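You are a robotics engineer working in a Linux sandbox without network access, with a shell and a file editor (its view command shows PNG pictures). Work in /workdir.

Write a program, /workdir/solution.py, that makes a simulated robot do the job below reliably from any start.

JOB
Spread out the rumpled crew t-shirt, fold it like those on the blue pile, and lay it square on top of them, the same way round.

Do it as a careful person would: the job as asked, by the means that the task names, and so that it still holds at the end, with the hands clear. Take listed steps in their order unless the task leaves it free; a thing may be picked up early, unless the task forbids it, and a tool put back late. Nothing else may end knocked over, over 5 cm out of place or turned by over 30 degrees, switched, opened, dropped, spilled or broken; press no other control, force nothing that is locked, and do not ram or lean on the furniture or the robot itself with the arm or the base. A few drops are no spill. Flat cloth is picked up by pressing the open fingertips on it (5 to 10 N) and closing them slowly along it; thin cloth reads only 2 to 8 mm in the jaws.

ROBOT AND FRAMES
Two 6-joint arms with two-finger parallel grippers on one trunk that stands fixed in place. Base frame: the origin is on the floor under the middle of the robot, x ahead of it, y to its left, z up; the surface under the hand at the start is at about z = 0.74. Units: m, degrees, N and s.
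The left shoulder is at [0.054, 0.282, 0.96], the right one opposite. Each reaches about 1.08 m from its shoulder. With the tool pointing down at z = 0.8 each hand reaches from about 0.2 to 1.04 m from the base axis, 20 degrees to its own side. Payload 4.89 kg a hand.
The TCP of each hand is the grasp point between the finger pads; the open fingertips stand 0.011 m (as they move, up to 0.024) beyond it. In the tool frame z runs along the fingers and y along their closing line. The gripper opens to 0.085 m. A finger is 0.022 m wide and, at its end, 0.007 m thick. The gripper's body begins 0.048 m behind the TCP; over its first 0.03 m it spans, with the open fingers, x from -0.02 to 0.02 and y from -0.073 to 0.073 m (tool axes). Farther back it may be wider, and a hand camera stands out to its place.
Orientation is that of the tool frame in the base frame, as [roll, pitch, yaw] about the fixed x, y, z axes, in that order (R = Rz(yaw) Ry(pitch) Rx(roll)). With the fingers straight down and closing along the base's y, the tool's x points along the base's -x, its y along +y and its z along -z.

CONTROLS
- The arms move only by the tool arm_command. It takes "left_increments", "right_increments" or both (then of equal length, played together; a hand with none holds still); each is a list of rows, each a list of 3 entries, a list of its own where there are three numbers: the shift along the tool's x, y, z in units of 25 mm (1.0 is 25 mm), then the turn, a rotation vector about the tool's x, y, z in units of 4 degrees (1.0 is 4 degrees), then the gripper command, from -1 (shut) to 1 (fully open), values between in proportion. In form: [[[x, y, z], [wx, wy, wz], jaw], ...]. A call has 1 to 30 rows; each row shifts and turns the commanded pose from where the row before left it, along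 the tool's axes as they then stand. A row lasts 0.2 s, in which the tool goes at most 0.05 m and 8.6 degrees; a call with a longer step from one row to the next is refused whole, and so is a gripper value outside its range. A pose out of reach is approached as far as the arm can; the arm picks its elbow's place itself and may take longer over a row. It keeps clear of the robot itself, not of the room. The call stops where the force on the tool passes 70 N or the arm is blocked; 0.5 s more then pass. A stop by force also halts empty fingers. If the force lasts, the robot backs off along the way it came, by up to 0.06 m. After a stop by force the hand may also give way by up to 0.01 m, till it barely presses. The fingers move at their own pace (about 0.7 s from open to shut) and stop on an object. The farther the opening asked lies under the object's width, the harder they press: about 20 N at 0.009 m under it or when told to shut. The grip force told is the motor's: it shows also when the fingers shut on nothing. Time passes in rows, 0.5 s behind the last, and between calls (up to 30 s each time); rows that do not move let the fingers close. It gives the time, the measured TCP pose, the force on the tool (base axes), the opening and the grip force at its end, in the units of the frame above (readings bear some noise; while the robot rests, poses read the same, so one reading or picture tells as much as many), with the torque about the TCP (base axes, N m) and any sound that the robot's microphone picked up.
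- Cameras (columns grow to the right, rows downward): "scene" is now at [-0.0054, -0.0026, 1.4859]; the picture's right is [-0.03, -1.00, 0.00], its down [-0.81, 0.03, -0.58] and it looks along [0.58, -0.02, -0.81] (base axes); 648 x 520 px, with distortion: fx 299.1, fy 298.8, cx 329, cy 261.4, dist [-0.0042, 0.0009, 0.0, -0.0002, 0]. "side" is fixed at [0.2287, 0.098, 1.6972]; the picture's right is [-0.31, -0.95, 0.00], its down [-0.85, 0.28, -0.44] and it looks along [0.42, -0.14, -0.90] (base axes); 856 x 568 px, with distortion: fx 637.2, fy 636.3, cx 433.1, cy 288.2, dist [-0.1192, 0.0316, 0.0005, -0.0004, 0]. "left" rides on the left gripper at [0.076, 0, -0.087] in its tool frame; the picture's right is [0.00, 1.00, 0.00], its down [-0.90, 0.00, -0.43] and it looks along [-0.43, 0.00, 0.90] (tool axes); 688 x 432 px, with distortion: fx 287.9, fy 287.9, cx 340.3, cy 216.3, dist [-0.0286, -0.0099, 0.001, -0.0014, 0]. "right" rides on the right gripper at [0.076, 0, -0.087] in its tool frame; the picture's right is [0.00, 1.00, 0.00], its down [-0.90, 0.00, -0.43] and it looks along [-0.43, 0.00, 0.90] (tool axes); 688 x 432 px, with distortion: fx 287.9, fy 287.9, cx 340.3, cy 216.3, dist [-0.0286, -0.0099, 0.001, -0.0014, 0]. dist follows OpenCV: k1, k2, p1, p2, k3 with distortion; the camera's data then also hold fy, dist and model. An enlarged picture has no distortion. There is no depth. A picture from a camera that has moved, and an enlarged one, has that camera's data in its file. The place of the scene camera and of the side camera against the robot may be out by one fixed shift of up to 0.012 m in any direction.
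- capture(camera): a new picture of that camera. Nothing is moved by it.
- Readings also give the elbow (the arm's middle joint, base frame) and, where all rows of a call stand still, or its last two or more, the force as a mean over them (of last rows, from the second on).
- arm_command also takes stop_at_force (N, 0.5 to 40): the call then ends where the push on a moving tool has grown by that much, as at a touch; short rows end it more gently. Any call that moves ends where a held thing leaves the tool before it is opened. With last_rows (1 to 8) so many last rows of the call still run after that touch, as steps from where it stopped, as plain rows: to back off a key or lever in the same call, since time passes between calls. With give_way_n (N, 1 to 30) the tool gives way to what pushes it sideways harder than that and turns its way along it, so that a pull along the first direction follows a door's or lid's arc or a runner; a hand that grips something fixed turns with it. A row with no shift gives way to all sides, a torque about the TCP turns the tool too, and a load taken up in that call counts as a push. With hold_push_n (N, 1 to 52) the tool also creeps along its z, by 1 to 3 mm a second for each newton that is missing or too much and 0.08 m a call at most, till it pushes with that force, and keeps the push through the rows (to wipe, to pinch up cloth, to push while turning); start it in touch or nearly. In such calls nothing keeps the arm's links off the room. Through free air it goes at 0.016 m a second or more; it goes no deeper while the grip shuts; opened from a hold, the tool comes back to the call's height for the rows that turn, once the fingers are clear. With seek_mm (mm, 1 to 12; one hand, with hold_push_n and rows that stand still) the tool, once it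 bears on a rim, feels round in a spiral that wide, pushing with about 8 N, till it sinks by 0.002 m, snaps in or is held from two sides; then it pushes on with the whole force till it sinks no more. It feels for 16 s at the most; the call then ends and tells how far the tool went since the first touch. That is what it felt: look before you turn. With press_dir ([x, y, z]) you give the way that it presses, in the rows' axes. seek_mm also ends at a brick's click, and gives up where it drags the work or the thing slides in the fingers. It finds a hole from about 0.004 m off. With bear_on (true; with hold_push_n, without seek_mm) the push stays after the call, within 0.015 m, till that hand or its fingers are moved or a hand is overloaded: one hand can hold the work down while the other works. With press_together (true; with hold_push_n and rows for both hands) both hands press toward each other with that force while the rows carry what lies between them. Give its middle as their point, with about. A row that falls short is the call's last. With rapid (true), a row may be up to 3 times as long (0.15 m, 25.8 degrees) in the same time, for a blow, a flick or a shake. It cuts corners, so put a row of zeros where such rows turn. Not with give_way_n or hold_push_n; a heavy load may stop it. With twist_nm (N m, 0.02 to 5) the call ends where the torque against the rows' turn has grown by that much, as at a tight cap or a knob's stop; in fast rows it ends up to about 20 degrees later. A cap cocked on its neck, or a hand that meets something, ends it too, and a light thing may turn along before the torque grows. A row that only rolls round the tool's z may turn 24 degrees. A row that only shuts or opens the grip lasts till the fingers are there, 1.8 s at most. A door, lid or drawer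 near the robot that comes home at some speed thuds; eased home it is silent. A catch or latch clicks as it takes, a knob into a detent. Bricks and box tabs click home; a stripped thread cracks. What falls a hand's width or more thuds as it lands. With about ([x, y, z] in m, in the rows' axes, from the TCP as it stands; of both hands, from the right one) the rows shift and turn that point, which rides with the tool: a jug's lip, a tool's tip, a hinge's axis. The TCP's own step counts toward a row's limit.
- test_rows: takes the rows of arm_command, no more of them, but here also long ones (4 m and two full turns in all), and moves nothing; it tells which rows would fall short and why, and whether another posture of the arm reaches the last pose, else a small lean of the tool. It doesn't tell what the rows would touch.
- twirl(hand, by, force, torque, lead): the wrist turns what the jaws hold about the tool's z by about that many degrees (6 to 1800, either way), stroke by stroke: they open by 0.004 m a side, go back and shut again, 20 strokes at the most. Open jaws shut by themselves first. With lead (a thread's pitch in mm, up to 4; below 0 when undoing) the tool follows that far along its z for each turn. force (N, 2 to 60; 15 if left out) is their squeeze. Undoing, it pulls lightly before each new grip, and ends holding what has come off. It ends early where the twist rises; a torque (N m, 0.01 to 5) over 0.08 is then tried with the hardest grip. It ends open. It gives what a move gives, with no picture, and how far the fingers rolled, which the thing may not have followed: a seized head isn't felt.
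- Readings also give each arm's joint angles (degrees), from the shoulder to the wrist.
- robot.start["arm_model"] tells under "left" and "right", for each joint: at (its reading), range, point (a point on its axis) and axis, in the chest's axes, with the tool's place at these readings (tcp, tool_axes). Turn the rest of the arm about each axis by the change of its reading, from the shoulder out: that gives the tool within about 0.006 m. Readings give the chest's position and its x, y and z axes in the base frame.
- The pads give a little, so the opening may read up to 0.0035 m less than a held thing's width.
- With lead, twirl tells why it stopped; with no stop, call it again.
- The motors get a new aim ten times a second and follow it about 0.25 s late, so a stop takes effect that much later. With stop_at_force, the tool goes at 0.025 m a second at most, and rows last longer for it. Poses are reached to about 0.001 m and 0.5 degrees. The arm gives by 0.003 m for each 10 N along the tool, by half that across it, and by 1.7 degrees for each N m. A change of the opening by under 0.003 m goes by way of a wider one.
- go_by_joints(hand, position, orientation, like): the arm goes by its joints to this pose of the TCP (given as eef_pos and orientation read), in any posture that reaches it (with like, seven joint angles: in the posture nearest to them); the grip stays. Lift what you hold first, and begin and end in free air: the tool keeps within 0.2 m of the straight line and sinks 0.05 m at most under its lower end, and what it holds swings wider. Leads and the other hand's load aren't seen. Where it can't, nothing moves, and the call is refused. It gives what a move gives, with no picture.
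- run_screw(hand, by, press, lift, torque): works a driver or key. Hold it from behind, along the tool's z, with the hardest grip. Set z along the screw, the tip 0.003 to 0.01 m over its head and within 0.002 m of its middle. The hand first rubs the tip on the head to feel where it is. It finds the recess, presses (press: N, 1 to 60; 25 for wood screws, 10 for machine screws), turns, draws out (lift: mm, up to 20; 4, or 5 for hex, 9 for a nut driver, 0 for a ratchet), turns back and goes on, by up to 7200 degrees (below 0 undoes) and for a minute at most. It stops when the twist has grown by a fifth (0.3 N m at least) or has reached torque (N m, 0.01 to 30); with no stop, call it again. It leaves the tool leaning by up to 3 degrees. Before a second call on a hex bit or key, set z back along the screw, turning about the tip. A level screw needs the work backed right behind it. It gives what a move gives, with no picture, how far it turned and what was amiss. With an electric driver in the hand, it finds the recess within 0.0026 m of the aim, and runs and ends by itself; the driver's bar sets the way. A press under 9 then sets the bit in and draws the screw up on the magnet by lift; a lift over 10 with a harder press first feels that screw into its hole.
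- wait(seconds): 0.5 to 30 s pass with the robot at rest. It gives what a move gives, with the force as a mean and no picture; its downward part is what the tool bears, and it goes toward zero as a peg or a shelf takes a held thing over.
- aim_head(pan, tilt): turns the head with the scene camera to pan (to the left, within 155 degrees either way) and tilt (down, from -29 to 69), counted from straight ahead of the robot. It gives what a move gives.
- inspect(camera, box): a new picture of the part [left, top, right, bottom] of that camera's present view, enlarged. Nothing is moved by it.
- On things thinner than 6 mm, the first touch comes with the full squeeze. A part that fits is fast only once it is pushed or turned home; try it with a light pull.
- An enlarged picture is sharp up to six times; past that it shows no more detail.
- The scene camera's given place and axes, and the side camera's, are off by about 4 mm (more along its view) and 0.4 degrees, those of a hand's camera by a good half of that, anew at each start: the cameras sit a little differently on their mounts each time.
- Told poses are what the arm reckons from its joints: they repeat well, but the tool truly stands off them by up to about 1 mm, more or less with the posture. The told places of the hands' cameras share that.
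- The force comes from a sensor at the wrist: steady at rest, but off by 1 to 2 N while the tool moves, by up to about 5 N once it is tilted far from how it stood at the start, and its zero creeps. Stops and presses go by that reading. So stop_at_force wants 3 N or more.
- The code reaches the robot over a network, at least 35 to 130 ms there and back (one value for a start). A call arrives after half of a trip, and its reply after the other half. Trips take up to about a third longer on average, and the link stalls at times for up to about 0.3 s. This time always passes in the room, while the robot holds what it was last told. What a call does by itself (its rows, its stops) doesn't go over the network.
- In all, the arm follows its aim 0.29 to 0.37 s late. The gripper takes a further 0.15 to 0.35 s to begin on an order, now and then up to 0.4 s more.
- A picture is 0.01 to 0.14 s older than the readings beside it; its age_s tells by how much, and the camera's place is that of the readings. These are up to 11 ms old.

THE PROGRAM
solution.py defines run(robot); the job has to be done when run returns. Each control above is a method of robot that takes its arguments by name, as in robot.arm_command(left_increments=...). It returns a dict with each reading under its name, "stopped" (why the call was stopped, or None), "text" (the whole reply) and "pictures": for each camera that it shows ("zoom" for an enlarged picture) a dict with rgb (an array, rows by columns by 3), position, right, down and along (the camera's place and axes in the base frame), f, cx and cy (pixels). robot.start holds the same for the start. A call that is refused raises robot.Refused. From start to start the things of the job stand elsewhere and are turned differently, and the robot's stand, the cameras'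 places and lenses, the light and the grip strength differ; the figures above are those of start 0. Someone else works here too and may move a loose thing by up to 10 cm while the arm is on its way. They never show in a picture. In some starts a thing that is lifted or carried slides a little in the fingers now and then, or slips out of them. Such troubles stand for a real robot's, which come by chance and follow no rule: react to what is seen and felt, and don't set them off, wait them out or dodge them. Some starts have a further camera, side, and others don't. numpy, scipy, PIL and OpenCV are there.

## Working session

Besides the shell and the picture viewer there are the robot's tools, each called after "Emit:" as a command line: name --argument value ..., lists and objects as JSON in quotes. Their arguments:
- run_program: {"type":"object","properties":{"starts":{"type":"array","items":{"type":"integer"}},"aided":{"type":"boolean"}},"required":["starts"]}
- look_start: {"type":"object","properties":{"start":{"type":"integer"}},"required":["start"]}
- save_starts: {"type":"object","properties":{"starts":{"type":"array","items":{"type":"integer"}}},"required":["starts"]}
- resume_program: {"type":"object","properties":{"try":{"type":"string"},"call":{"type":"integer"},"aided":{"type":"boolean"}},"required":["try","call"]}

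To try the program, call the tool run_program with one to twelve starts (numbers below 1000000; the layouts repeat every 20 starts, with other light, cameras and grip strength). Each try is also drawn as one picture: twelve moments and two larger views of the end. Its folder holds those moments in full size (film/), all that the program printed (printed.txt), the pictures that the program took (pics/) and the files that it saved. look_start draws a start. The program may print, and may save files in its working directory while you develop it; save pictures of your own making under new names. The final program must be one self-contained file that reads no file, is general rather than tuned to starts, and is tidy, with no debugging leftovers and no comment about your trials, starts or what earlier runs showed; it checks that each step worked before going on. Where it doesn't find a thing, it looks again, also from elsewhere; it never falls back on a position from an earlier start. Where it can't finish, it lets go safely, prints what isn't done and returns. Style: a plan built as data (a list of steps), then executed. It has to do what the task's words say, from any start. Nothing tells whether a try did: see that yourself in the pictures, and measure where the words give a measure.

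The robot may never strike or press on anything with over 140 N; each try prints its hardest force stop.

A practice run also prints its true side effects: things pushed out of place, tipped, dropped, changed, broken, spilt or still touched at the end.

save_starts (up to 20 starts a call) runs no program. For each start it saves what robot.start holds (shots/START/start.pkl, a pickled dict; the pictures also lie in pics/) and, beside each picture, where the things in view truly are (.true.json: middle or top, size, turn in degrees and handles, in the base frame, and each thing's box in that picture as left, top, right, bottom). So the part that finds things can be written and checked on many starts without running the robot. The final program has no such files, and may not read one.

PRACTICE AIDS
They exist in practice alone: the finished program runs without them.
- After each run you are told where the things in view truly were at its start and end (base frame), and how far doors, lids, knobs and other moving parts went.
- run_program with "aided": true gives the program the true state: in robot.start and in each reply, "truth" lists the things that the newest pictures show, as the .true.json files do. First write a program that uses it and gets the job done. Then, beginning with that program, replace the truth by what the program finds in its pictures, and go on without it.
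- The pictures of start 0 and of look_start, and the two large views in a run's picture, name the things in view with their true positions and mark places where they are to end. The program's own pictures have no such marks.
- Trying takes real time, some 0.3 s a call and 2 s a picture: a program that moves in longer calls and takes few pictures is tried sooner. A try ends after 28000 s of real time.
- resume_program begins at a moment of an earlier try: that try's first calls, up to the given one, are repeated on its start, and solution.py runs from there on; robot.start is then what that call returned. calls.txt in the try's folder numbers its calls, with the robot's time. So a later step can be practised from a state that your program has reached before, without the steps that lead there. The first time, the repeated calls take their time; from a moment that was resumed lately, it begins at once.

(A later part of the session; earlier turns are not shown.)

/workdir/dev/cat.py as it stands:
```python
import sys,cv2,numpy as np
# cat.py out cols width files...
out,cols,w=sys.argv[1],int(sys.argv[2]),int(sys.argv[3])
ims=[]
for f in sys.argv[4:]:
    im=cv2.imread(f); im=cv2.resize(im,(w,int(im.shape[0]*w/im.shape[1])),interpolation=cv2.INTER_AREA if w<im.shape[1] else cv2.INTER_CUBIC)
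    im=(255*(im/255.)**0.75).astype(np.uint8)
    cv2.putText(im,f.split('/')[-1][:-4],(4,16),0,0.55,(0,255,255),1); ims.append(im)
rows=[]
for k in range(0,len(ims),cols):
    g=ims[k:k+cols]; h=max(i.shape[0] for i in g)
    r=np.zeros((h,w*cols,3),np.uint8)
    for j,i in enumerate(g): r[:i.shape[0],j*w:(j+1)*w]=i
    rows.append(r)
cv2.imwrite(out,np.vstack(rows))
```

```bash
cd /workdir; ls; ls dev dev/src; cat dev/src/a_head.py
```

```text
dev
pics
runs
shots
solution.py
start0
v
dev:
cat.py
e1.py
e10.py
e11.py
e2.py
e3.py
e4.py
e5.py
e6.py
e7.py
e8.py
e9.py
geo.py
kin.py
last.sh
lib.py
mk.sh
mont.py
src
tv.py

dev/src:
a_head.py
b_arms.py
"""Spread a rumpled t-shirt, fold it like those on the pile and lay it on top of them.

The shirt is shaken out by its hem and laid flat, both sides are folded onto its back, the hem is
folded up to the shoulders, and the packet is turned over onto the pile. Each step measures the
outline of the cloth in a top view made from the head camera, and checks its own result there.
Lengths are in metres and angles in degrees; a heading counts from the base's x axis to the left.
"""
from collections import namedtuple

import cv2
import numpy as np
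from scipy.optimize import least_squares
from scipy.spatial.transform import Rotation

HANDS = ("left", "right")
TABLE_Z = 0.74
TABLE_THICKNESS = 0.03
FULL_OPENING = 0.085
FINGER_LENGTH = 0.023        # from the TCP to the tips of nearly shut fingers
FINGER_HALF_WIDTH = 0.011
CELL = 0.002                 # of the top view


class Trouble(Exception):
    """A step cannot go on as planned."""


# ---------------------------------------------------------------- geometry

def unit(heading):
    return np.array([np.cos(np.radians(heading)), np.sin(np.radians(heading))])


def heading_of(vector):
    return float(np.degrees(np.arctan2(vector[1], vector[0])))


def at(xy, z):
    return np.array([xy[0], xy[1], z], float)


class Line(namedtuple("Line", "point normal")):
    """A straight edge in the table plane, with its normal pointing out of the shape."""

    @property
    def heading(self):
        return heading_of(self.normal)

    def offset(self, points):
        return (np.asarray(points) - self.point) @ self.normal

    def moved(self, outward):
        return Line(self.point + outward * self.normal, self.normal)

    def foot(self, point):
        return point - self.offset(point) * self.normal

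    def meet(self, other):
        normals = np.array([self.normal, other.normal])
        return np.linalg.solve(normals, [self.point @ self.normal, other.point @ other.normal])


def extreme(points, heading):
    return points[np.argmax(points @ unit(heading))]


def rim(points, heading, part=(0.0, 1.0)):
    """The outermost points toward a heading, over a part of the shape's breadth (from its right)."""
    along = points @ unit(heading + 90)
    low, high = along.min() + np.ptp(along) * np.array(part)
    points, along = points[(along >= low) & (along <= high)], along[(along >= low) & (along <= high)]
    bins = np.floor(along / (2 * CELL)).astype(int)
    order = np.lexsort((-(points @ unit(heading)), bins))
    return points[order[np.unique(bins[order], return_index=True)[1]]]


def edge(points, heading, part=(0.1, 0.9)):
    """The line that best fits that rim; bumps and notches count little."""
    outer = rim(points, heading, part)
    along, out = outer @ unit(heading + 90), outer @ unit(heading)
    middle = along.mean()
    fit = least_squares(lambda q: q[0] + q[1] * (along - middle) - out, [np.median(out), 0.0],
                        loss="soft_l1", f_scale=CELL).x
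    point = fit[0] * unit(heading) + middle * unit(heading + 90)
    return Line(point, unit(heading - np.degrees(np.arctan(fit[1]))))


# ---------------------------------------------------------------- seeing

class Lens:
    """The camera of a picture, set right by a shift and a small turn (six numbers)."""

    def __init__(self, picture, correction=(0.0,) * 6):
        self.picture = picture
        self.place = np.array(picture["position"]) + correction[:3]
        axes = np.array([picture[name] for name in ("right", "down", "along")]).T
        self.axes = Rotation.from_rotvec(correction[3:]).as_matrix() @ axes

    def pixel(self, points):
        seen = (np.asarray(points) - self.place) @ self.axes
        flat = seen[..., :2] / np.maximum(seen[..., 2:], 1e-3)
        picture = self.picture
        return flat * [picture["f"], picture.get("fy", picture["f"])] + [picture["cx"], picture["cy"]]

    def sample(self, points):
        u, v = np.moveaxis(self.pixel(points).astype(np.float32), -1, 0)
        return cv2.remap(np.ascontiguousarray(self.picture["rgb"]), u, v, cv2.INTER_LINEAR)


def find_pads(picture, position, rotation):
    """Where the grey pads of a shut hand are, and the pixel at which they show; None if they do not."""
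    grain = 0.0005
    across, along = np.meshgrid(np.arange(-0.05, 0.05, grain), np.arange(-0.06, 0.06, grain))
    face = position + np.stack([np.full_like(across, FINGER_HALF_WIDTH), across, along], -1) @ rotation.T
    lens = Lens(picture)
    brightness = np.log(lens.sample(face).mean(2, dtype=np.float32) + 8)
    y, z = np.meshgrid(np.arange(-24, 25) * grain, np.arange(-42, 27) * grain)
    pattern = ((abs(y) < 0.0057) & (abs(y) > 0.0008) & (z > -0.0125)).astype(np.float32)
    _, score, _, (column, row) = cv2.minMaxLoc(cv2.matchTemplate(brightness, pattern, cv2.TM_CCOEFF_NORMED))
    if score < 0.65:
        return None
    return position + FINGER_HALF_WIDTH * rotation[:, 0], lens.pixel(face[row + 42, column + 24])


def fit_correction(sightings):
    """The correction of the head camera that puts the pads where they were seen."""
    spread = np.array([0.008] * 3 + [np.radians(0.4)] * 3)

    def misfit(correction):
        errors = [(Lens(picture, correction).pixel(point) - pixel) / picture["f"] / 0.001
                  for picture, point, pixel in sightings]
        return np.r_[np.ravel(errors), correction / spread]

    return least_squares(misfit, np.zeros(6), x_scale=spread, loss="soft_l1").x


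def tint(rgb):
    """Blue against green and green against red, as logarithms: the same in light and shade."""
    red, green, blue = np.moveaxis(np.log(np.asarray(rgb, np.float32) + 6), -1, 0)
    return blue - green, green - red


def disc(radius):
    size = 2 * int(round(radius / CELL)) + 1
    return cv2.getStructuringElement(cv2.MORPH_ELLIPSE, (size, size))


def morph(mask, operation, radius):
    return cv2.morphologyEx(mask.astype(np.uint8), operation, disc(radius)) > 0


def patches(mask, least_area):
    """The connected parts of a mask with their holes filled, largest first."""
    contours = cv2.findContours(mask.astype(np.uint8), cv2.RETR_EXTERNAL, cv2.CHAIN_APPROX_NONE)[0]
    large = sorted((c for c in contours if cv2.contourArea(c) * CELL ** 2 >= least_area), key=cv2.contourArea)
    return [cv2.drawContours(np.zeros(mask.shape, np.uint8), [c], 0, 1, -1) > 0 for c in reversed(large)]


class TopView:
    """A picture laid onto the table plane, split into blue cloth and bare green table."""

    GRID = np.stack(np.meshgrid(np.arange(0.15, 1.35, CELL), np.arange(-0.8, 0.7, CELL), indexing="ij"), -1)

    def __init__(self, lens):
        self.eye = lens.place
        self.rgb = lens.sample(np.dstack([self.GRID, np.full(self.GRID.shape[:2], TABLE_Z)]))
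        smooth = cv2.GaussianBlur(self.rgb.astype(np.float32), (0, 0), 0.8)
        blueness, greenness = tint(smooth)
        greenish = (greenness > 0.15) & (blueness < 0.2) & (smooth.mean(2) > 30)
        if greenish.sum() * CELL ** 2 < 0.03:
            raise Trouble("the table is not in view")
        blueness -= np.median(blueness[greenish])
        greenness -= np.median(greenness[greenish])
        self.bare = morph((abs(blueness) < 0.12) & (abs(greenness) < 0.11), cv2.MORPH_OPEN, 0.002)
        blue = (blueness > 0.19) & (blueness - greenness > 0.27)
        self.cloth = morph(morph(blue, cv2.MORPH_CLOSE, 0.002), cv2.MORPH_OPEN, 0.002)

    def outline(self, mask):
        return self.GRID[mask & ~morph(mask, cv2.MORPH_ERODE, CELL)]

    def raised(self, points, height):
        """Where points of this view truly are if they lie that high above the table."""
        return self.eye[:2] + (points - self.eye[:2]) * (1 - height / (self.eye[2] - TABLE_Z))


Table = namedtuple("Table", "front back left right")


def find_table(view):
    """The edges of the green table; walls stand along its back and its right side."""
    parts = patches(morph(view.bare | view.cloth, cv2.MORPH_CLOSE, 0.01), 0.3)
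    if not parts:
        raise Trouble("the table is not in view")
    points = view.outline(parts[0])
    bare = view.GRID[view.bare & parts[0]]
    return Table(front=edge(view.raised(points, -TABLE_THICKNESS), 180, (0.15, 0.7)).point[0],
                 back=edge(points, 0).point[0], left=edge(points, 90).point[1],
                 right=np.percentile(rim(bare, -90)[:, 1], 10))


class Pile(namedtuple("Pile", "centre heading length width height mask")):
    """The folded shirts; the heading points to their collar, and the mask is their outline in the top view."""

    @property
    def left(self):
        return self.centre[1] + (self.width * abs(unit(self.heading)[0])
                                 + self.length * abs(unit(self.heading)[1])) / 2


def find_pile(view, height):
    """The pile is the blue patch that fills its bounding rectangle best."""
    for radius in (CELL, 0.01, 0.02, 0.035):
        for part in sorted(patches(morph(view.cloth, cv2.MORPH_OPEN, radius), 0.06), key=squareness)[::-1]:
            if squareness(part) > 0.88 and part.sum() * CELL ** 2 < 0.135:
                mask = morph(part, cv2.MORPH_DILATE, radius / 2 - CELL / 2) & (view.cloth | part)
                return measure_pile(view, mask, height)
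    return None


def squareness(mask):
    (_, _), (a, b), _ = cv2.minAreaRect(np.argwhere(mask).astype(np.float32))
    return mask.sum() / (a * b)


def measure_pile(view, mask, height):
    """Seen from the head, the left outline is the pile's foot, the others belong to its top shirt."""
    points = view.outline(mask)
    left = edge(points, 90, (0.3, 0.85))
    left = edge(points, left.heading, (0.2, 0.85)).moved(CELL)
    upper = view.raised(points, 0.75 * height)
    right = edge(upper, left.heading + 180, (0.15, 0.8)).moved(CELL)
    heading = heading_of(left.normal - right.normal) - 90
    near = edge(upper, heading + 180, (0.15, 0.85)).moved(CELL)
    collar = extreme(view.raised(points, 0.5 * height), heading)
    foot = (near.meet(left) + near.meet(right)) / 2
    length = (collar - foot) @ unit(heading) + 3 * CELL
    centre = foot + unit(heading) * length / 2
    return Pile(centre, heading, length, -left.offset(centre) - right.offset(centre), height, mask)
```

```bash
cd /workdir; cat dev/src/b_arms.py; cat dev/mk.sh; cat dev/lib.py
```

```text
# ---------------------------------------------------------------- moving

class Pose(namedtuple("Pose", "x y z closing lean tilt opening")):
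    """A hand, by the middle of its fingertips.

    The fingers close along the heading `closing`. They lean toward closing - 90, which keeps both
    tips level (the hand camera is then underneath; with a negative lean it is on top), and they
    tilt toward closing.
    """
    DOWN = np.diag([-1.0, 1.0, -1.0])

    @classmethod
    def over(cls, xy, height, closing, lean=0.0, tilt=0.0, opening=0.0):
        return cls(xy[0], xy[1], TABLE_Z + height, closing, lean, tilt, opening)

    @property
    def xy(self):
        return np.array(self[:2])

    @property
    def rotation(self):
        angles = [self.closing - 90, self.tilt, -self.lean]
        return Rotation.from_euler("ZXY", angles, degrees=True).as_matrix() @ self.DOWN

    @property
    def tcp(self):
        return np.array(self[:3]) - FINGER_LENGTH * self.rotation[:, 2]

    def shifted(self, xy=(0.0, 0.0), up=0.0, **others):
        return self._replace(x=self.x + xy[0], y=self.y + xy[1], z=self.z + up, **others)

    def toward(self, other, share):
        return Pose(*(np.array(self) + share * (np.array(other) - np.array(self))))


def angle_between(a, b):
    return np.degrees(Rotation.from_matrix(a.rotation.T @ b.rotation).magnitude())


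def divide(start, ways, stride, turn):
    """Cut the ways of both hands into equally many pieces, none longer than stride and turn."""
    pieces = {hand: [] for hand in ways}
    now = dict(start)
    for index in range(max(map(len, ways.values()))):
        goal = {hand: way[min(index, len(way) - 1)] for hand, way in ways.items()}
        count = 1
        for hand in ways:
            samples = [now[hand].toward(goal[hand], share) for share in np.linspace(0, 1, 5)]
            for a, b in zip(samples, samples[1:]):
                count = max(count, 4 * np.linalg.norm(b.tcp - a.tcp) / stride, 4 * angle_between(a, b) / turn)
        count = int(np.ceil(count))
        for hand in ways:
            pieces[hand] += [now[hand].toward(goal[hand], (k + 1) / count) for k in range(count)]
        now.update(goal)
    return pieces


def rows(start, poses):
    """The increments that take a hand through the poses."""
    result = []
    for a, b in zip([start] + poses, poses):
        shift = a.rotation.T @ (b.tcp - a.tcp) / 0.025
        twist = Rotation.from_matrix(a.rotation.T @ b.rotation).as_rotvec(degrees=True) / 4
        result.append([shift.tolist(), twist.tolist(), float(np.clip(2 * b.opening / FULL_OPENING - 1, -1, 1))])
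    return result


class Slip(Trouble):
    """A hand has lost the cloth, or has not caught it."""


class Arms:
    """Both arms; a way is a list of poses for each hand that moves."""

    def __init__(self, robot):
        self.robot = robot
        self.readings = robot.start
        self.aim = {}
        for hand in HANDS:
            squeezing = self.readings[hand + "_finger_force"] > 3
            self.aim[hand] = Pose(0, 0, 0, 90, 0, 0, 0.0 if squeezing else self.readings[hand + "_grip_width"])

    def pose(self, hand):
        rotation = Rotation.from_euler("xyz", self.readings[hand + "_orientation"], degrees=True).as_matrix()
        yaw, tilt, pitch = Rotation.from_matrix(rotation @ Pose.DOWN).as_euler("ZXY", degrees=True)
        tips = np.array(self.readings[hand + "_eef_pos"]) + FINGER_LENGTH * rotation[:, 2]
        aim = self.aim[hand]
        closing = aim.closing + (yaw + 90 - aim.closing + 180) % 360 - 180
        return Pose(*tips, closing, -pitch, tilt, aim.opening)

    def poses(self):
        return {hand: self.pose(hand) for hand in HANDS}

    def holds(self, hand):
        return self.aim[hand].opening == 0 and self.readings[hand + "_grip_width"] > 0.001

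    def can(self, stages):
        """Whether the arms can go through all these ways, one after the other."""
        start = self.poses()
        now, whole = dict(start), {hand: [] for hand in HANDS}
        for ways in stages:
            pieces = divide(now, {hand: ways.get(hand, [now[hand]]) for hand in HANDS}, 1.0, 120)
            for hand in HANDS:
                whole[hand] += pieces[hand]
                now[hand] = pieces[hand][-1]
        kept = np.unique(np.linspace(0, len(whole["left"]) - 1, 30).round().astype(int))
        try:
            reply = self.robot.test_rows(**{hand + "_increments": rows(start[hand], [whole[hand][k] for k in kept])
                                            for hand in HANDS})
        except self.robot.Refused:
            return False
        return "every row is in reach" in reply["text"]

    def play(self, pieces, **options):
        """One call of at most 30 rows; gives the reason why it ended early, if it did."""
        increments = {hand + "_increments": rows(self.pose(hand), poses) for hand, poses in pieces.items()}
        self.readings = self.robot.arm_command(**increments, **options)
        short = [value for name, value in self.readings.items() if "out of reach" in name]
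        stopped = self.readings["stopped"] or (short and f"out of reach at {short[0]}")
        for hand, poses in pieces.items():
            self.aim[hand] = poses[-1]
            if stopped:
                here = np.array(self.readings[hand + "_eef_pos"])
                self.aim[hand] = min(poses, key=lambda pose: np.linalg.norm(pose.tcp - here))
        return stopped

    def move(self, ways, stride=0.045, holding=()):
        pieces = divide(self.poses(), ways, stride, 7.8)
        for first in range(0, len(next(iter(pieces.values()))), 30):
            stopped = self.play({hand: poses[first:first + 30] for hand, poses in pieces.items()})
            for hand in holding:
                if not self.holds(hand):
                    raise Slip(f"the cloth slipped out of the {hand} hand")
            if stopped:
                raise Trouble(f"the arms stopped: {stopped}")

    def pinch(self, hands):
        """Press the open fingertips on what lies under them, and shut them along it."""
        steep = all(abs(self.pose(hand).lean) <= 36 for hand in hands)
        for group in [hands] if steep else [[hand] for hand in hands]:
            options = {"hold_push_n": 6}
            if not steep:
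                options["press_dir"] = (-self.pose(group[0]).rotation[2]).tolist()
            self.play({hand: [self.pose(hand)] * 5 for hand in group}, **options)
            self.play({hand: [self.pose(hand)._replace(opening=0.0)] * 2 for hand in group}, **options)
        for hand in hands:
            if not self.holds(hand):
                raise Slip(f"the {hand} hand did not catch the cloth")

    def feel_down(self, hand, depth):
        """Lower the hand until it touches; gives the height of its tips above the table."""
        start = self.pose(hand)
        if not self.play(divide({hand: start}, {hand: [start.shifted(up=-depth)]}, 0.02, 8), stop_at_force=4):
            raise Trouble("nothing was felt under the hand")
        return self.pose(hand).z - TABLE_Z
#!/bin/bash
cat /workdir/dev/lib.py /workdir/dev/$1 > /workdir/solution.py
import time, pickle
import numpy as np, cv2
from scipy.spatial.transform import Rotation as Rot
np.set_printoptions(precision=3, suppress=True, linewidth=200)
DOWN = np.diag([-1.0, 1.0, -1.0])
H = ('left', 'right')
def rz(a): return Rot.from_euler('z', a, degrees=True).as_matrix()
def ry(a): return Rot.from_euler('y', a, degrees=True).as_matrix()
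def rx(a): return Rot.from_euler('x', a, degrees=True).as_matrix()
def down(yaw=0): return rz(yaw) @ DOWN
def jaw_of(w): return float(np.clip(2*w/0.085-1, -1, 1))
class Bot:
    def __init__(s, robot):
        s.r = robot; s.st = robot.start; s.t0=time.time()
        s.jaw = {h: (-1.0 if s.st[h+'_finger_force']>3 or s.st[h+'_grip_width']<0.012 else jaw_of(s.st[h+'_grip_width'])) for h in H}
        s.log=[]
    def pos(s, h): return np.array(s.st[h+'_eef_pos'], float)
    def rot(s, h): return Rot.from_euler('xyz', s.st[h+'_orientation'], degrees=True).as_matrix()
    def show(s, tag=''):
        st=s.st
        print(f"[{st['clock']:.1f}|{time.time()-s.t0:.0f}s] {tag}", *[f"{h[0].upper()} p={s.pos(h)} F={np.array(st[h+'_contact_force'])} w={st[h+'_grip_width']*1000:.1f} g={st[h+'_finger_force']}" for h in H], st['stopped'] or '', *[f'!!{k[:5]} {v}' for k,v in st.items() if 'out of reach' in k], flush=True)
    def truth(s, rep=None):
        t=(rep or s.st).get('truth') or []
        if isinstance(t,dict): t=t['things']
        for th in t:
            if th['name']=='blue t-shirt': return th
    def rows(s, h, poses):
        p, R = s.pos(h), s.rot(h); out=[]
        for q, Q, j in poses:
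            out.append([list(map(float,R.T@(q-p)/0.025)), list(map(float,Rot.from_matrix(R.T@Q).as_rotvec(degrees=True)/4)), float(j)])
            p, R = q, Q
        return out
    def play(s, tracks, tag='', **kw):
        n=len(next(iter(tracks.values())))
        for k in range(0,n,30):
            s.st=s.r.arm_command(**{h+'_increments': s.rows(h,t[k:k+30]) for h,t in tracks.items()}, **kw)
            for h,t in tracks.items(): s.jaw[h]=t[min(k+29,n-1)][2]
            s.show(tag)
            if s.st['stopped'] or any('out of reach' in k for k in s.st):
                s.snap('side'); raise SystemError('short')
        return s.st
    def track(s, ways, step=0.04, turn=7.5):
        """ways: {hand: [(p,R,jaw,[n]),...]}"""
        cur={h:(s.pos(h),s.rot(h),s.jaw[h]) for h in ways}; tr={h:[] for h in ways}
        for i in range(len(next(iter(ways.values())))):
            n=1; goal={}
            for h in ways:
                w=list(ways[h][i])+[None]*3
                p,R,j=cur[h]
                q=p if w[0] is None else np.array(w[0],float); Q=R if w[1] is None else w[1]; k=j if w[2] is None else w[2]
                rv=Rot.from_matrix(R.T@Q).as_rotvec()
                n=max(n,int(np.ceil(np.linalg.norm(q-p)/step)),int(np.ceil(np.degrees(np.linalg.norm(rv))/turn)),w[3] or 1)
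                goal[h]=(q,Q,k,rv)
            for h in ways:
                p,R,j=cur[h]; q,Q,k,rv=goal[h]
                for a in np.arange(1,n+1)/n:
                    tr[h].append((p+a*(q-p),R@Rot.from_rotvec(a*rv).as_matrix(),j+a*(k-j)))
                cur[h]=(q,Q,k)
        return tr
    def go(s, tag='', step=0.04, left=None, right=None, **kw):
        ways={h:w for h,w in (('left',left),('right',right)) if w}
        return s.play(s.track(ways,step),tag,**kw)
    def snap(s, cam='scene', box=None):
        rep=s.r.inspect(camera=cam,box=box) if box else s.r.capture(camera=cam)
        t=s.truth(rep)
        if t: print('   truth',{k:v for k,v in t.items() if k not in('name','box')})
        return rep['pictures']['zoom' if box else cam]

def tool(close, lean=0.0):
    """close: heading (deg) of the tool's y; lean: fingers tilt toward heading close-90 (away from the camera side)."""
    return rz(close-90) @ ry(-lean) @ DOWN
def V(x,y,z=0): return np.array([x,y,z],float)
UP=V(0,0,1)
def pinch(b, G, w=0.045, push=6, zt=0.74, pre=None, nclose=3):
    ways={}
    for h,(p,R) in G.items():
        tip=V(p[0],p[1],zt); ax=R[:,2]
        ways[h]=[(tip-ax*0.09,R,jaw_of(w)),(tip-ax*0.034,)]
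    b.go('above',**ways)
    b.go('press',**{h:[(None,None,None,6)] for h in G},hold_push_n=push)
    b.go('close',**{h:[(None,None,-1,nclose),(None,None,-1,1)] for h in G},hold_push_n=push)
def look(b):
    return b.snap('scene',[170,150,490,400])
def line(c, yaw, half):
    d=rz(yaw)@V(0,1,0)
    return np.array(c,float)+half*d, np.array(c,float)-half*d
def check(b, tr):
    n=len(next(iter(tr.values())))
    k=max(1,int(np.ceil(n/30)))
    t={h+'_increments':b.rows(h,v[k-1::k]) for h,v in tr.items()}
    print('   test:',b.r.test_rows(**t)['text'][:600])
def lean_to(R, heading, a):
    """tilt the fingers toward a heading by a degrees"""
    ax=rz(heading)@V(0,-1,0)
    return Rot.from_rotvec(ax*np.radians(a)).as_matrix()@R
def probe(b, name, L, R):
    t={'left_increments':b.rows('left',[(p,Q,0) for p,Q in L]),'right_increments':b.rows('right',[(p,Q,0) for p,Q in R])}
    try: txt=b.r.test_rows(**t)['text']
    except b.r.Refused as e: txt='REFUSED '+str(e)
    print(name,'->',txt[:420]); return txt
def arc(p0,p1,h,n,z1=None):
    p0=np.array(p0,float); p1=np.array(p1,float); out=[]
    for t in np.arange(1,n+1)/n:
        s=0.5*(t+0.5-0.5*np.cos(np.pi*t))
        out.append(p0+s*(p1-p0)+UP*h*np.sin(np.pi*t))
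    return out
PARK={'left':V(0.66,0.42,1.02),'right':V(0.62,-0.36,1.02)}
```

```bash
cd /workdir; for f in e3 e4 e6 e7 e9 e10; do echo "=== $f"; cat dev/$f.py; done; ls v | tail -40; ls runs
```

```text
=== e3
def run(robot):
    b=Bot(robot); b.show('start')
    c=np.array(b.truth()['own_corners'])
    # step 1
    L=c[1]+[-0.008,-0.02,0]; R=c[0]+[-0.012,0.012,0]
    RL,RR=tool(0+5),tool(180+5)
    b.go('turn',left=[(L*[1,1,0]+UP*0.9,RL,jaw_of(.045))],right=[(R*[1,1,0]+UP*0.9,RR,jaw_of(.045))])
    pinch(b,{'left':(L,RL),'right':(R,RR)})
    b.go('lift',left=[(b.pos('left')+[0,0,.06],)],right=[(b.pos('right')+[0,0,.06],)],step=0.02)
    b.snap('left'); b.snap('right')
    RL,RR=tool(0),tool(180); yc=0.05; d=0.205
    def both(pts,**k): b.go(left=[(V(x,yc+d,z),RL) for x,z in pts],right=[(V(x,yc-d,z),RR) for x,z in pts],**k)
    both([(0.6,1.1),(0.42,1.42)],tag='up',step=0.045)
    b.snap('scene')
    both([(0.27,1.42),(0.27,1.1),(0.36,0.87)],tag='dn',step=0.045)
    both([(0.5,0.80),(0.93,0.79),(0.95,0.772)],tag='drag',step=0.04)
    b.snap('scene')
    b.go('open',left=[(None,None,jaw_of(.03),2),(V(0.95,yc+d,0.85),),(V(0.7,0.35,1.0),)],right=[(None,None,jaw_of(.03),2),(V(0.95,yc-d,0.85),),(V(0.6,-0.35,1.0),)])
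    look(b); b.snap('side')
=== e4
def run(robot):
    b=Bot(robot); b.show('start')
    b.go('away',left=[(V(0.9,0.25,0.87),),(V(0.75,0.42,0.9),tool(90,20),jaw_of(.04))],right=[(V(0.85,-0.15,0.87),),(V(0.4,0.1,0.87),tool(90,0),jaw_of(.04))])
    L=V(0.95,0.188); R=V(0.358,0.203)
    pinch(b,{'right':(R,tool(90,0))},w=0.04,nclose=1)
    b.go('aside',right=[(b.pos('right')+[0.01,0,.05],),(V(0.42,0.05,0.84),tool(105,0))],step=0.03)
    b.snap('right')
    pinch(b,{'left':(L,tool(90,20))},w=0.04,nclose=1)
    b.go('lift',left=[(b.pos('left')+[-0.01,0,.06],)],step=0.02)
    b.snap('left'); b.snap('side')
    half=0.303
    def path(pts):
        W={'left':[],'right':[]}
        for c,yaw,lean in pts:
            l,r=line(c,yaw,half); W['left'].append((l,tool(180+yaw,lean))); W['right'].append((r,tool(180+yaw,0)))
        return W
    W=path([(V(0.62,0.1,0.92),-62,15),(V(0.55,0.08,1.02),-40,10),(V(0.48,0.08,1.12),-20,5),(V(0.42,0.09,1.24),0,0),(V(0.29,0.09,1.24),0,0)])
    b.go('turn',**W)
    b.snap('scene'); b.snap('side')
    W=path([(V(0.29,0.09,1.15),0,0),(V(0.40,0.09,1.12),0,0),(V(0.74,0.09,0.81),0,0),(V(0.81,0.09,0.775),0,0)])
    b.go('lay',**W,step=0.03)
    b.snap('side')
    b.go('open',**{h:[(None,None,jaw_of(.025),1),(b.pos(h)+[0.02,0,0.03],),(b.pos(h)+[0.0,0,0.12],),(V(0.68,0.4*(1 if h=='left' else -1),1.02),)] for h in H})
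    look(b); b.snap('side')
=== e6
def run(robot):
    b=Bot(robot); b.show('start')
    T=tool(180,0)
    pinch(b,{'left':(V(0.458,0.405),T),'right':(V(0.326,-0.09),T)},w=0.04,nclose=1)
    l=arc(b.pos('left'),V(0.605,0.405,0.778),0.055,12); r=arc(b.pos('right'),V(0.742,-0.09,0.78),0.15,12)
    b.go('fold',left=[(p,) for p in l],right=[(p,) for p in r],step=0.035)
    b.snap('side')
    b.go('open',**{h:[(None,None,jaw_of(.022),1),(b.pos(h)+[0.025,0,0.008],),(b.pos(h)+[0.025,0,0.1],),(PARK[h],)] for h in H})
    look(b)
    # hem
    RL=tool(180,0); RR=tool(0,-35)
    b.go('pre',left=[(V(0.81,0.41,0.86),RL)],right=[(V(0.55,-0.1,0.9),tool(90,0)),(V(0.55,0.2,0.88),tool(10,-20)),(V(0.55,0.33,0.85),RR)])
    pinch(b,{'left':(V(0.812,0.412),RL),'right':(V(0.552,0.412),RR)},w=0.05,nclose=1)
    n=12
    l=arc(b.pos('left'),V(0.805,-0.15,0.785),0.2,n); r=arc(b.pos('right'),V(0.56,-0.165,0.785),0.2,n)
    W=dict(left=[(p,tool(180,-25*max(0,(i-5)/6))) for i,p in enumerate(l)],right=[(p,) for p in r])
    b.go('hem1',**{h:w[:6] for h,w in W.items()},step=0.035); b.snap('side')
    b.go('hem2',**{h:w[6:] for h,w in W.items()},step=0.035); b.snap('side')
    b.go('open',**{h:[(None,None,jaw_of(.03),1),(b.pos(h)+[0,-0.02,0.02],),(b.pos(h)+[0,-0.02,0.1],)] for h in H})
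    b.go('park',left=[(V(0.8,0.1,0.95),tool(180,0)),(PARK['left'],)],right=[(V(0.58,-0.25,0.95),tool(45,0)),(PARK['right'],tool(90,0))])
    look(b); b.snap('side')
=== e7
def run(robot):
    b=Bot(robot); b.show('start')
    def TL(yaw,be): return rz(yaw)@lean_to(tool(90,20),-90,be)
    def TR(yaw,be): return rz(yaw)@lean_to(tool(270,-28),-90,be)
    b.go('pre',left=[(V(0.6,0.3,0.95),tool(90,10)),(V(0.5,0.15,0.9),TL(0,15))],right=[(V(0.7,-0.25,0.95),tool(180,0)),(V(0.78,0.0,0.9),TR(0,3))])
    pinch(b,{'left':(V(0.56,0.062),TL(0,15)),'right':(V(0.80,0.066),TR(0,3))},w=0.06,nclose=1)
    b.snap('left'); b.snap('side')
    half=np.linalg.norm(b.pos('left')-b.pos('right'))/2
    def path(pts):
        W={'left':[],'right':[]}
        for c,yaw,bl,br in pts:
            l,r=line(c,90+yaw,half); W['left'].append((l,TL(yaw,bl))); W['right'].append((r,TR(yaw,br)))
        return W
    W=path([(V(0.68,0.02,0.86),0,15,3),(V(0.66,-0.08,1.02),0,12,3),(V(0.62,-0.14,1.16),-15,5,0)])
    b.go('lift',**W,step=0.03); b.snap('side'); b.snap('scene')
    W=path([(V(0.6,-0.25,1.18),-50,-15,-10),(V(0.62,-0.38,1.18),-90,-45,-25),(V(0.70,-0.419,1.17),-90,-55,-30)])
    check(b,b.track(W))
    b.go('turn',**W,step=0.025); b.snap('side'); b.snap('scene')
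    W=path([(V(0.70,-0.419,1.12),-90,-55,-30),(V(0.67,-0.419,1.07),-90,-50,-30),(V(0.41,-0.419,0.84),-90,-35,-20),(V(0.375,-0.419,0.81),-90,-35,-20)])
    check(b,b.track(W))
    b.go('lay',**W,step=0.025); b.snap('side')
    b.go('open',**{h:[(None,None,jaw_of(.035),1),(b.pos(h)+[-0.035,0,0.02],),(b.pos(h)+[-0.035,0,0.12],)] for h in H})
    b.go('park',left=[(V(0.5,0.0,0.95),tool(45,0)),(V(0.6,0.2,1.0),tool(90,0))],right=[(V(0.45,-0.4,1.0),tool(180,0)),(V(0.7,-0.2,1.1),tool(90,0))])
    b.snap('scene',[370,170,570,330]); b.snap('side')
=== e9
def run(robot):
    b=Bot(robot); b.show('start')
    def TL(yaw,be): return rz(yaw)@lean_to(tool(90,20),-90,be)
    def TR(yaw,be): return rz(yaw)@lean_to(tool(270,-28),-90,be)
    for x in (0.39,0.37,0.35,0.33):
        for be in (-15,-10,-5,0,5,10):
            probe(b,f'{x} {be}',[(V(x,-0.3,0.805),TL(-90,-35))],[(V(x,-0.538,0.805),TR(-90,be))])
    b.go('lay',left=[(V(0.385,-0.3,0.815),TL(-90,-35)),(V(0.37,-0.3,0.805),)],right=[(V(0.395,-0.538,0.82),TR(-90,0)),(V(0.375,-0.538,0.805),TR(-90,5))],step=0.02); b.snap('side')
    b.go('open',left=[(None,None,jaw_of(.035),1),(b.pos('left')+[-0.035,0,0.02],),(b.pos('left')+[-0.035,0,0.12],)],right=[(None,None,jaw_of(.035),1),(b.pos('right')+[-0.02,0,0.03],TR(-90,10)),(b.pos('right')+[-0.02,0,0.12],)])
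    b.snap('side')
    b.go('park',left=[(V(0.5,0.0,0.95),tool(45,0)),(V(0.6,0.2,1.0),tool(90,0))],right=[(V(0.45,-0.4,1.0),tool(180,0)),(V(0.7,-0.1,1.1),tool(90,0))])
    b.snap('scene',[370,170,570,330]); b.snap('side')
    b.go('look',right=[(V(0.75,-0.15,0.86),tool(0,-60))]) if 0 else None
=== e10
def proj(cam,P):
    d=np.asarray(P,float)-np.asarray(cam['position']); z=d@np.asarray(cam['along'])
    return np.array([cam['f']*(d@np.asarray(cam['right']))/z+cam['cx'],cam['f']*(d@np.asarray(cam['down']))/z+cam['cy']])
def run(robot):
    b=Bot(robot); b.show('start'); out={'truth':robot.start['truth']}
    P={'left':V(0.62,0.42,1.10),'right':V(0.60,-0.36,1.10)}
    b.go('park',**{h:[(P[h],tool(90),-1)] for h in H})
    rep=robot.aim_head(pan=-5,tilt=52); print(rep.keys())
    cam=robot.capture(camera='scene')['pictures']['scene']; out['full']=cam
    t=robot.start['truth']; t=t['things'] if isinstance(t,dict) else t
    pl=[x for x in t if x['name'].startswith('folded')][0]['centre']; dx,dy=pl[0]-0.532,pl[1]+0.419
    uv=np.array([proj(cam,V(x+dx,y+dy,0.74)) for x in (0.27,1.03) for y in (-0.62,0.52)])
    box=[int(max(0,uv[:,0].min())),int(uv[:,1].min()),int(min(648,uv[:,0].max())),int(uv[:,1].max())]
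    out['zoom']=robot.inspect(camera='scene',box=box)['pictures']['zoom']; print(box,out['zoom']['rgb'].shape,out['zoom'].keys())
    eye=np.array(cam['position']); out['tips']=[]
    for x,y in ((0.47,0.25),(0.80,0.25)):
        W={}
        for h,s in (('left',1),('right',-1)):
            p=V(x,s*y,0.88); d=p-eye
            az=np.degrees(np.arctan2(d[1],d[0])); el=np.degrees(np.arctan2(-d[2],np.hypot(*d[:2])))
            W[h]=[(p,tool(az+90,-max(0,el-35)),-1)]
        b.go('cal',**W)
        for h in H:
            c=proj(cam,b.pos(h)+0.02*b.rot(h)[:,2])
            z=robot.inspect(camera='scene',box=[int(c[0]-40),int(c[1]-32),int(c[0]+40),int(c[1]+32)])['pictures']['zoom']
            out['tips'].append((b.pos(h),b.rot(h),z))
    p=V(pl[0],pl[1]+0.06,0.88)
    b.go('over',right=[(p,tool(90))])
    b.st=robot.arm_command(right_increments=b.rows('right',[(p-UP*0.02*k,tool(90),-1) for k in range(1,7)]),stop_at_force=4); b.show('touch')
    pickle.dump(out,open('cal.pkl','wb'))
    b.go('up',right=[(p,)])
a.png
b.png
c.png
m0.png
m12.png
m18.png
m6.png
002_start0
003_start0
004_start0
004_start4
005_start0
006_start0
007_start0
008_start0
009_start0
010_start0
011_start0
012_start0
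013_start0
013_start1
013_start11
013_start12
013_start13
013_start14
013_start17
013_start18
013_start3
013_start4
013_start6
013_start8
014_start0
```

View /workdir/start0/pics/000_scene.png

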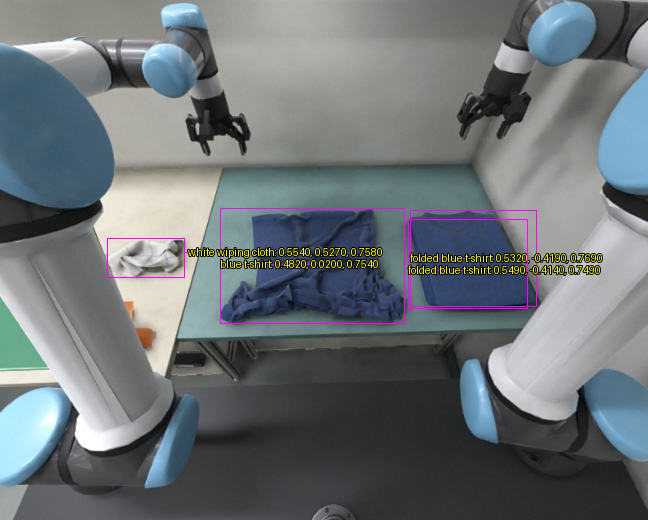

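```bash
cd /workdir; cat /tmp/t3.py; cat dev/geo.py dev/tv.py; for r in 004_start0 007_start0 008_start0 011_start0 012_start0 014_start0; do echo $r; ls runs/$r/pics | grep png | tr '\n' ' '; echo; done
```

```text
import sys,pickle; sys.path.insert(0,'/workdir/dev/src')
from a_head import *
np.set_printoptions(precision=3,suppress=True,linewidth=200)
ims=[]
for i in (0,1,3,4,6,8,11,12,13,14,17,18):
    d=pickle.load(open(f'/workdir/runs/013_start{i}/cal.pkl','rb')); k=pickle.load(open(f'/workdir/runs/013_start{i}/k.pkl','rb'))
    t=d['truth']; t=t['things'] if isinstance(t,dict) else t
    c=np.array([x for x in t if x['name']=='blue t-shirt'][0]['own_corners'])[:2,:2]
    L=Lens(d['zoom'],k); v=TopView(L)
    sh=max([v.outline(m) for m in patches(v.cloth,0.03)],key=lambda p:p[:,1].mean())
    h=0
    for _ in range(3):
        l,r=extreme(sh,h+45),extreme(sh,h-45); h=heading_of(l-r)-90
    F=np.array([unit(h),unit(h+90)])
    ht=heading_of(c[1]-c[0])-90
    print(i,'h %.1f true %.1f'%(h,ht),'L',F@(c[1]-l),'R',F@(c[0]-r),np.linalg.norm(l-r))
    if i in (0,18):
      for q,tq in ((l,c[1]),(r,c[0])):
        s=0.0003; X,Y=np.meshgrid(q[0]+0.04-np.arange(500)*s,q[1]+0.07-np.arange(470)*s,indexing='ij')
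        im=(np.clip(L.sample(np.dstack([X,Y,X*0+0.74]))[:,:,::-1]*1.5,0,255)).astype(np.uint8).copy()
        for p,col in ((q,(0,255,0)),(tq,(0,0,255))): cv2.circle(im,(int((q[1]+0.07-p[1])/s),int((q[0]+0.04-p[0])/s)),4,col,-1)
        ims.append(im)
cv2.imwrite('/workdir/v/b.png',np.hstack(ims))
import numpy as np, cv2, json, pickle
def project(cam,P):
    P=np.asarray(P,float)
    d=P-np.asarray(cam['position'])
    z=d@np.asarray(cam['along']); x=d@np.asarray(cam['right'])/z; y=d@np.asarray(cam['down'])/z
    k=cam.get('dist')
    if k is not None:
        k1,k2,p1,p2,k3=k; r2=x*x+y*y; s=1+k1*r2+k2*r2*r2+k3*r2**3
        x,y=x*s+2*p1*x*y+p2*(r2+2*x*x), y*s+p1*(r2+2*y*y)+2*p2*x*y
    return np.stack([cam['f']*x+cam['cx'],cam.get('fy',cam['f'])*y+cam['cy']],-1)
def ray(cam,uv):
    K=np.array([[cam['f'],0,cam['cx']],[0,cam.get('fy',cam['f']),cam['cy']],[0,0,1.]])
    k=cam.get('dist'); k=np.zeros(5) if k is None else np.asarray(k,float)
    n=cv2.undistortPoints(np.asarray(uv,float).reshape(-1,1,2),K,k).reshape(-1,2)
    return n[:,:1]*np.asarray(cam['right'])+n[:,1:]*np.asarray(cam['down'])+np.asarray(cam['along'])
def back(cam,uv,z):
    r=ray(cam,uv); p=np.asarray(cam['position'])
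    return p+r*((z-p[2])/r[:,2:])
def top(cam,z=0.745,x0=0.15,x1=1.15,y0=-0.75,y1=0.65,res=0.001,grid=True):
    xs=np.arange(x1,x0,-res); ys=np.arange(y1,y0,-res)
    X,Y=np.meshgrid(xs,ys,indexing='ij')
    uv=project(cam,np.stack([X,Y,np.full_like(X,z)],-1)).astype(np.float32)
    im=cv2.remap(cam['rgb'],uv[...,0],uv[...,1],cv2.INTER_CUBIC)[:,:,::-1].copy()
    if grid:
        for x in np.arange(np.ceil(x0*10)/10,x1,0.1):
            r=int(round((x1-x)/res)); cv2.putText(im,f'{x:.1f}',(2,r),0,0.45,(0,255,255),1)
            for y in np.arange(np.ceil(y0*10)/10,y1,0.1):
                c=int(round((y1-y)/res)); cv2.drawMarker(im,(c,r),(0,255,255),cv2.MARKER_CROSS,5,1)
        for y in np.arange(np.ceil(y0*10)/10,y1,0.1):
            cv2.putText(im,f'{y:.1f}',(int((y1-y)/res)-12,12),0,0.45,(0,255,255),1)
    return im
def load(path):
    c=json.load(open(path[:-4]+'.json')); c['rgb']=cv2.imread(path)[:,:,::-1].copy(); return c
def start(i): return pickle.load(open(f'/workdir/shots/{i}/start.pkl','rb'))
import sys,glob
from geo import *
f=sys.argv[1]; a=[float(x) for x in sys.argv[3:]] or [0.25,0.95,-0.35,0.5,0.0007,0.745]
cv2.imwrite(sys.argv[2],cv2.convertScaleAbs(top(load(f),x0=a[0],x1=a[1],y0=a[2],y1=a[3],res=a[4],z=a[5]),alpha=1.5))
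004_start0
000_left.png 000_right.png 000_scene.png 000_side.png 008_left.png 009_right.png 012_scene.png 016_scene.png 018_zoom.png 019_side.png 
007_start0
021_side.png 029_right.png 036_left.png 037_side.png 040_scene.png 041_side.png 044_side.png 046_zoom.png 047_side.png 
008_start0
048_side.png 055_side.png 057_zoom.png 066_side.png 068_side.png 072_zoom.png 073_side.png 
011_start0
076_side.png 083_left.png 084_side.png 086_side.png 087_scene.png 090_side.png 091_scene.png 094_side.png 
012_start0
096_side.png 123_side.png 125_side.png 
014_start0
000_left.png 000_right.png 000_scene.png 000_side.png 002_right.png 004_right.png 007_right.png 009_right.png 
```

```bash
cd /workdir/dev; python tv.py ../runs/004_start0/pics/018_zoom.png /tmp/s1.png 0.25 1.05 -0.6 0.5 0.0014 0.745; python tv.py ../runs/007_start0/pics/046_zoom.png /tmp/s2.png 0.25 1.05 -0.6 0.5 0.0014 0.745; python tv.py ../runs/008_start0/pics/057_zoom.png /tmp/s3.png 0.25 1.05 -0.6 0.5 0.0014 0.745; python tv.py ../runs/008_start0/pics/072_zoom.png /tmp/s4.png 0.25 1.05 -0.6 0.5 0.0014 0.745; python cat.py ../v/a.png 2 785 /tmp/s1.png /tmp/s2.png /tmp/s3.png /tmp/s4.png
```

```text
(no output)
```

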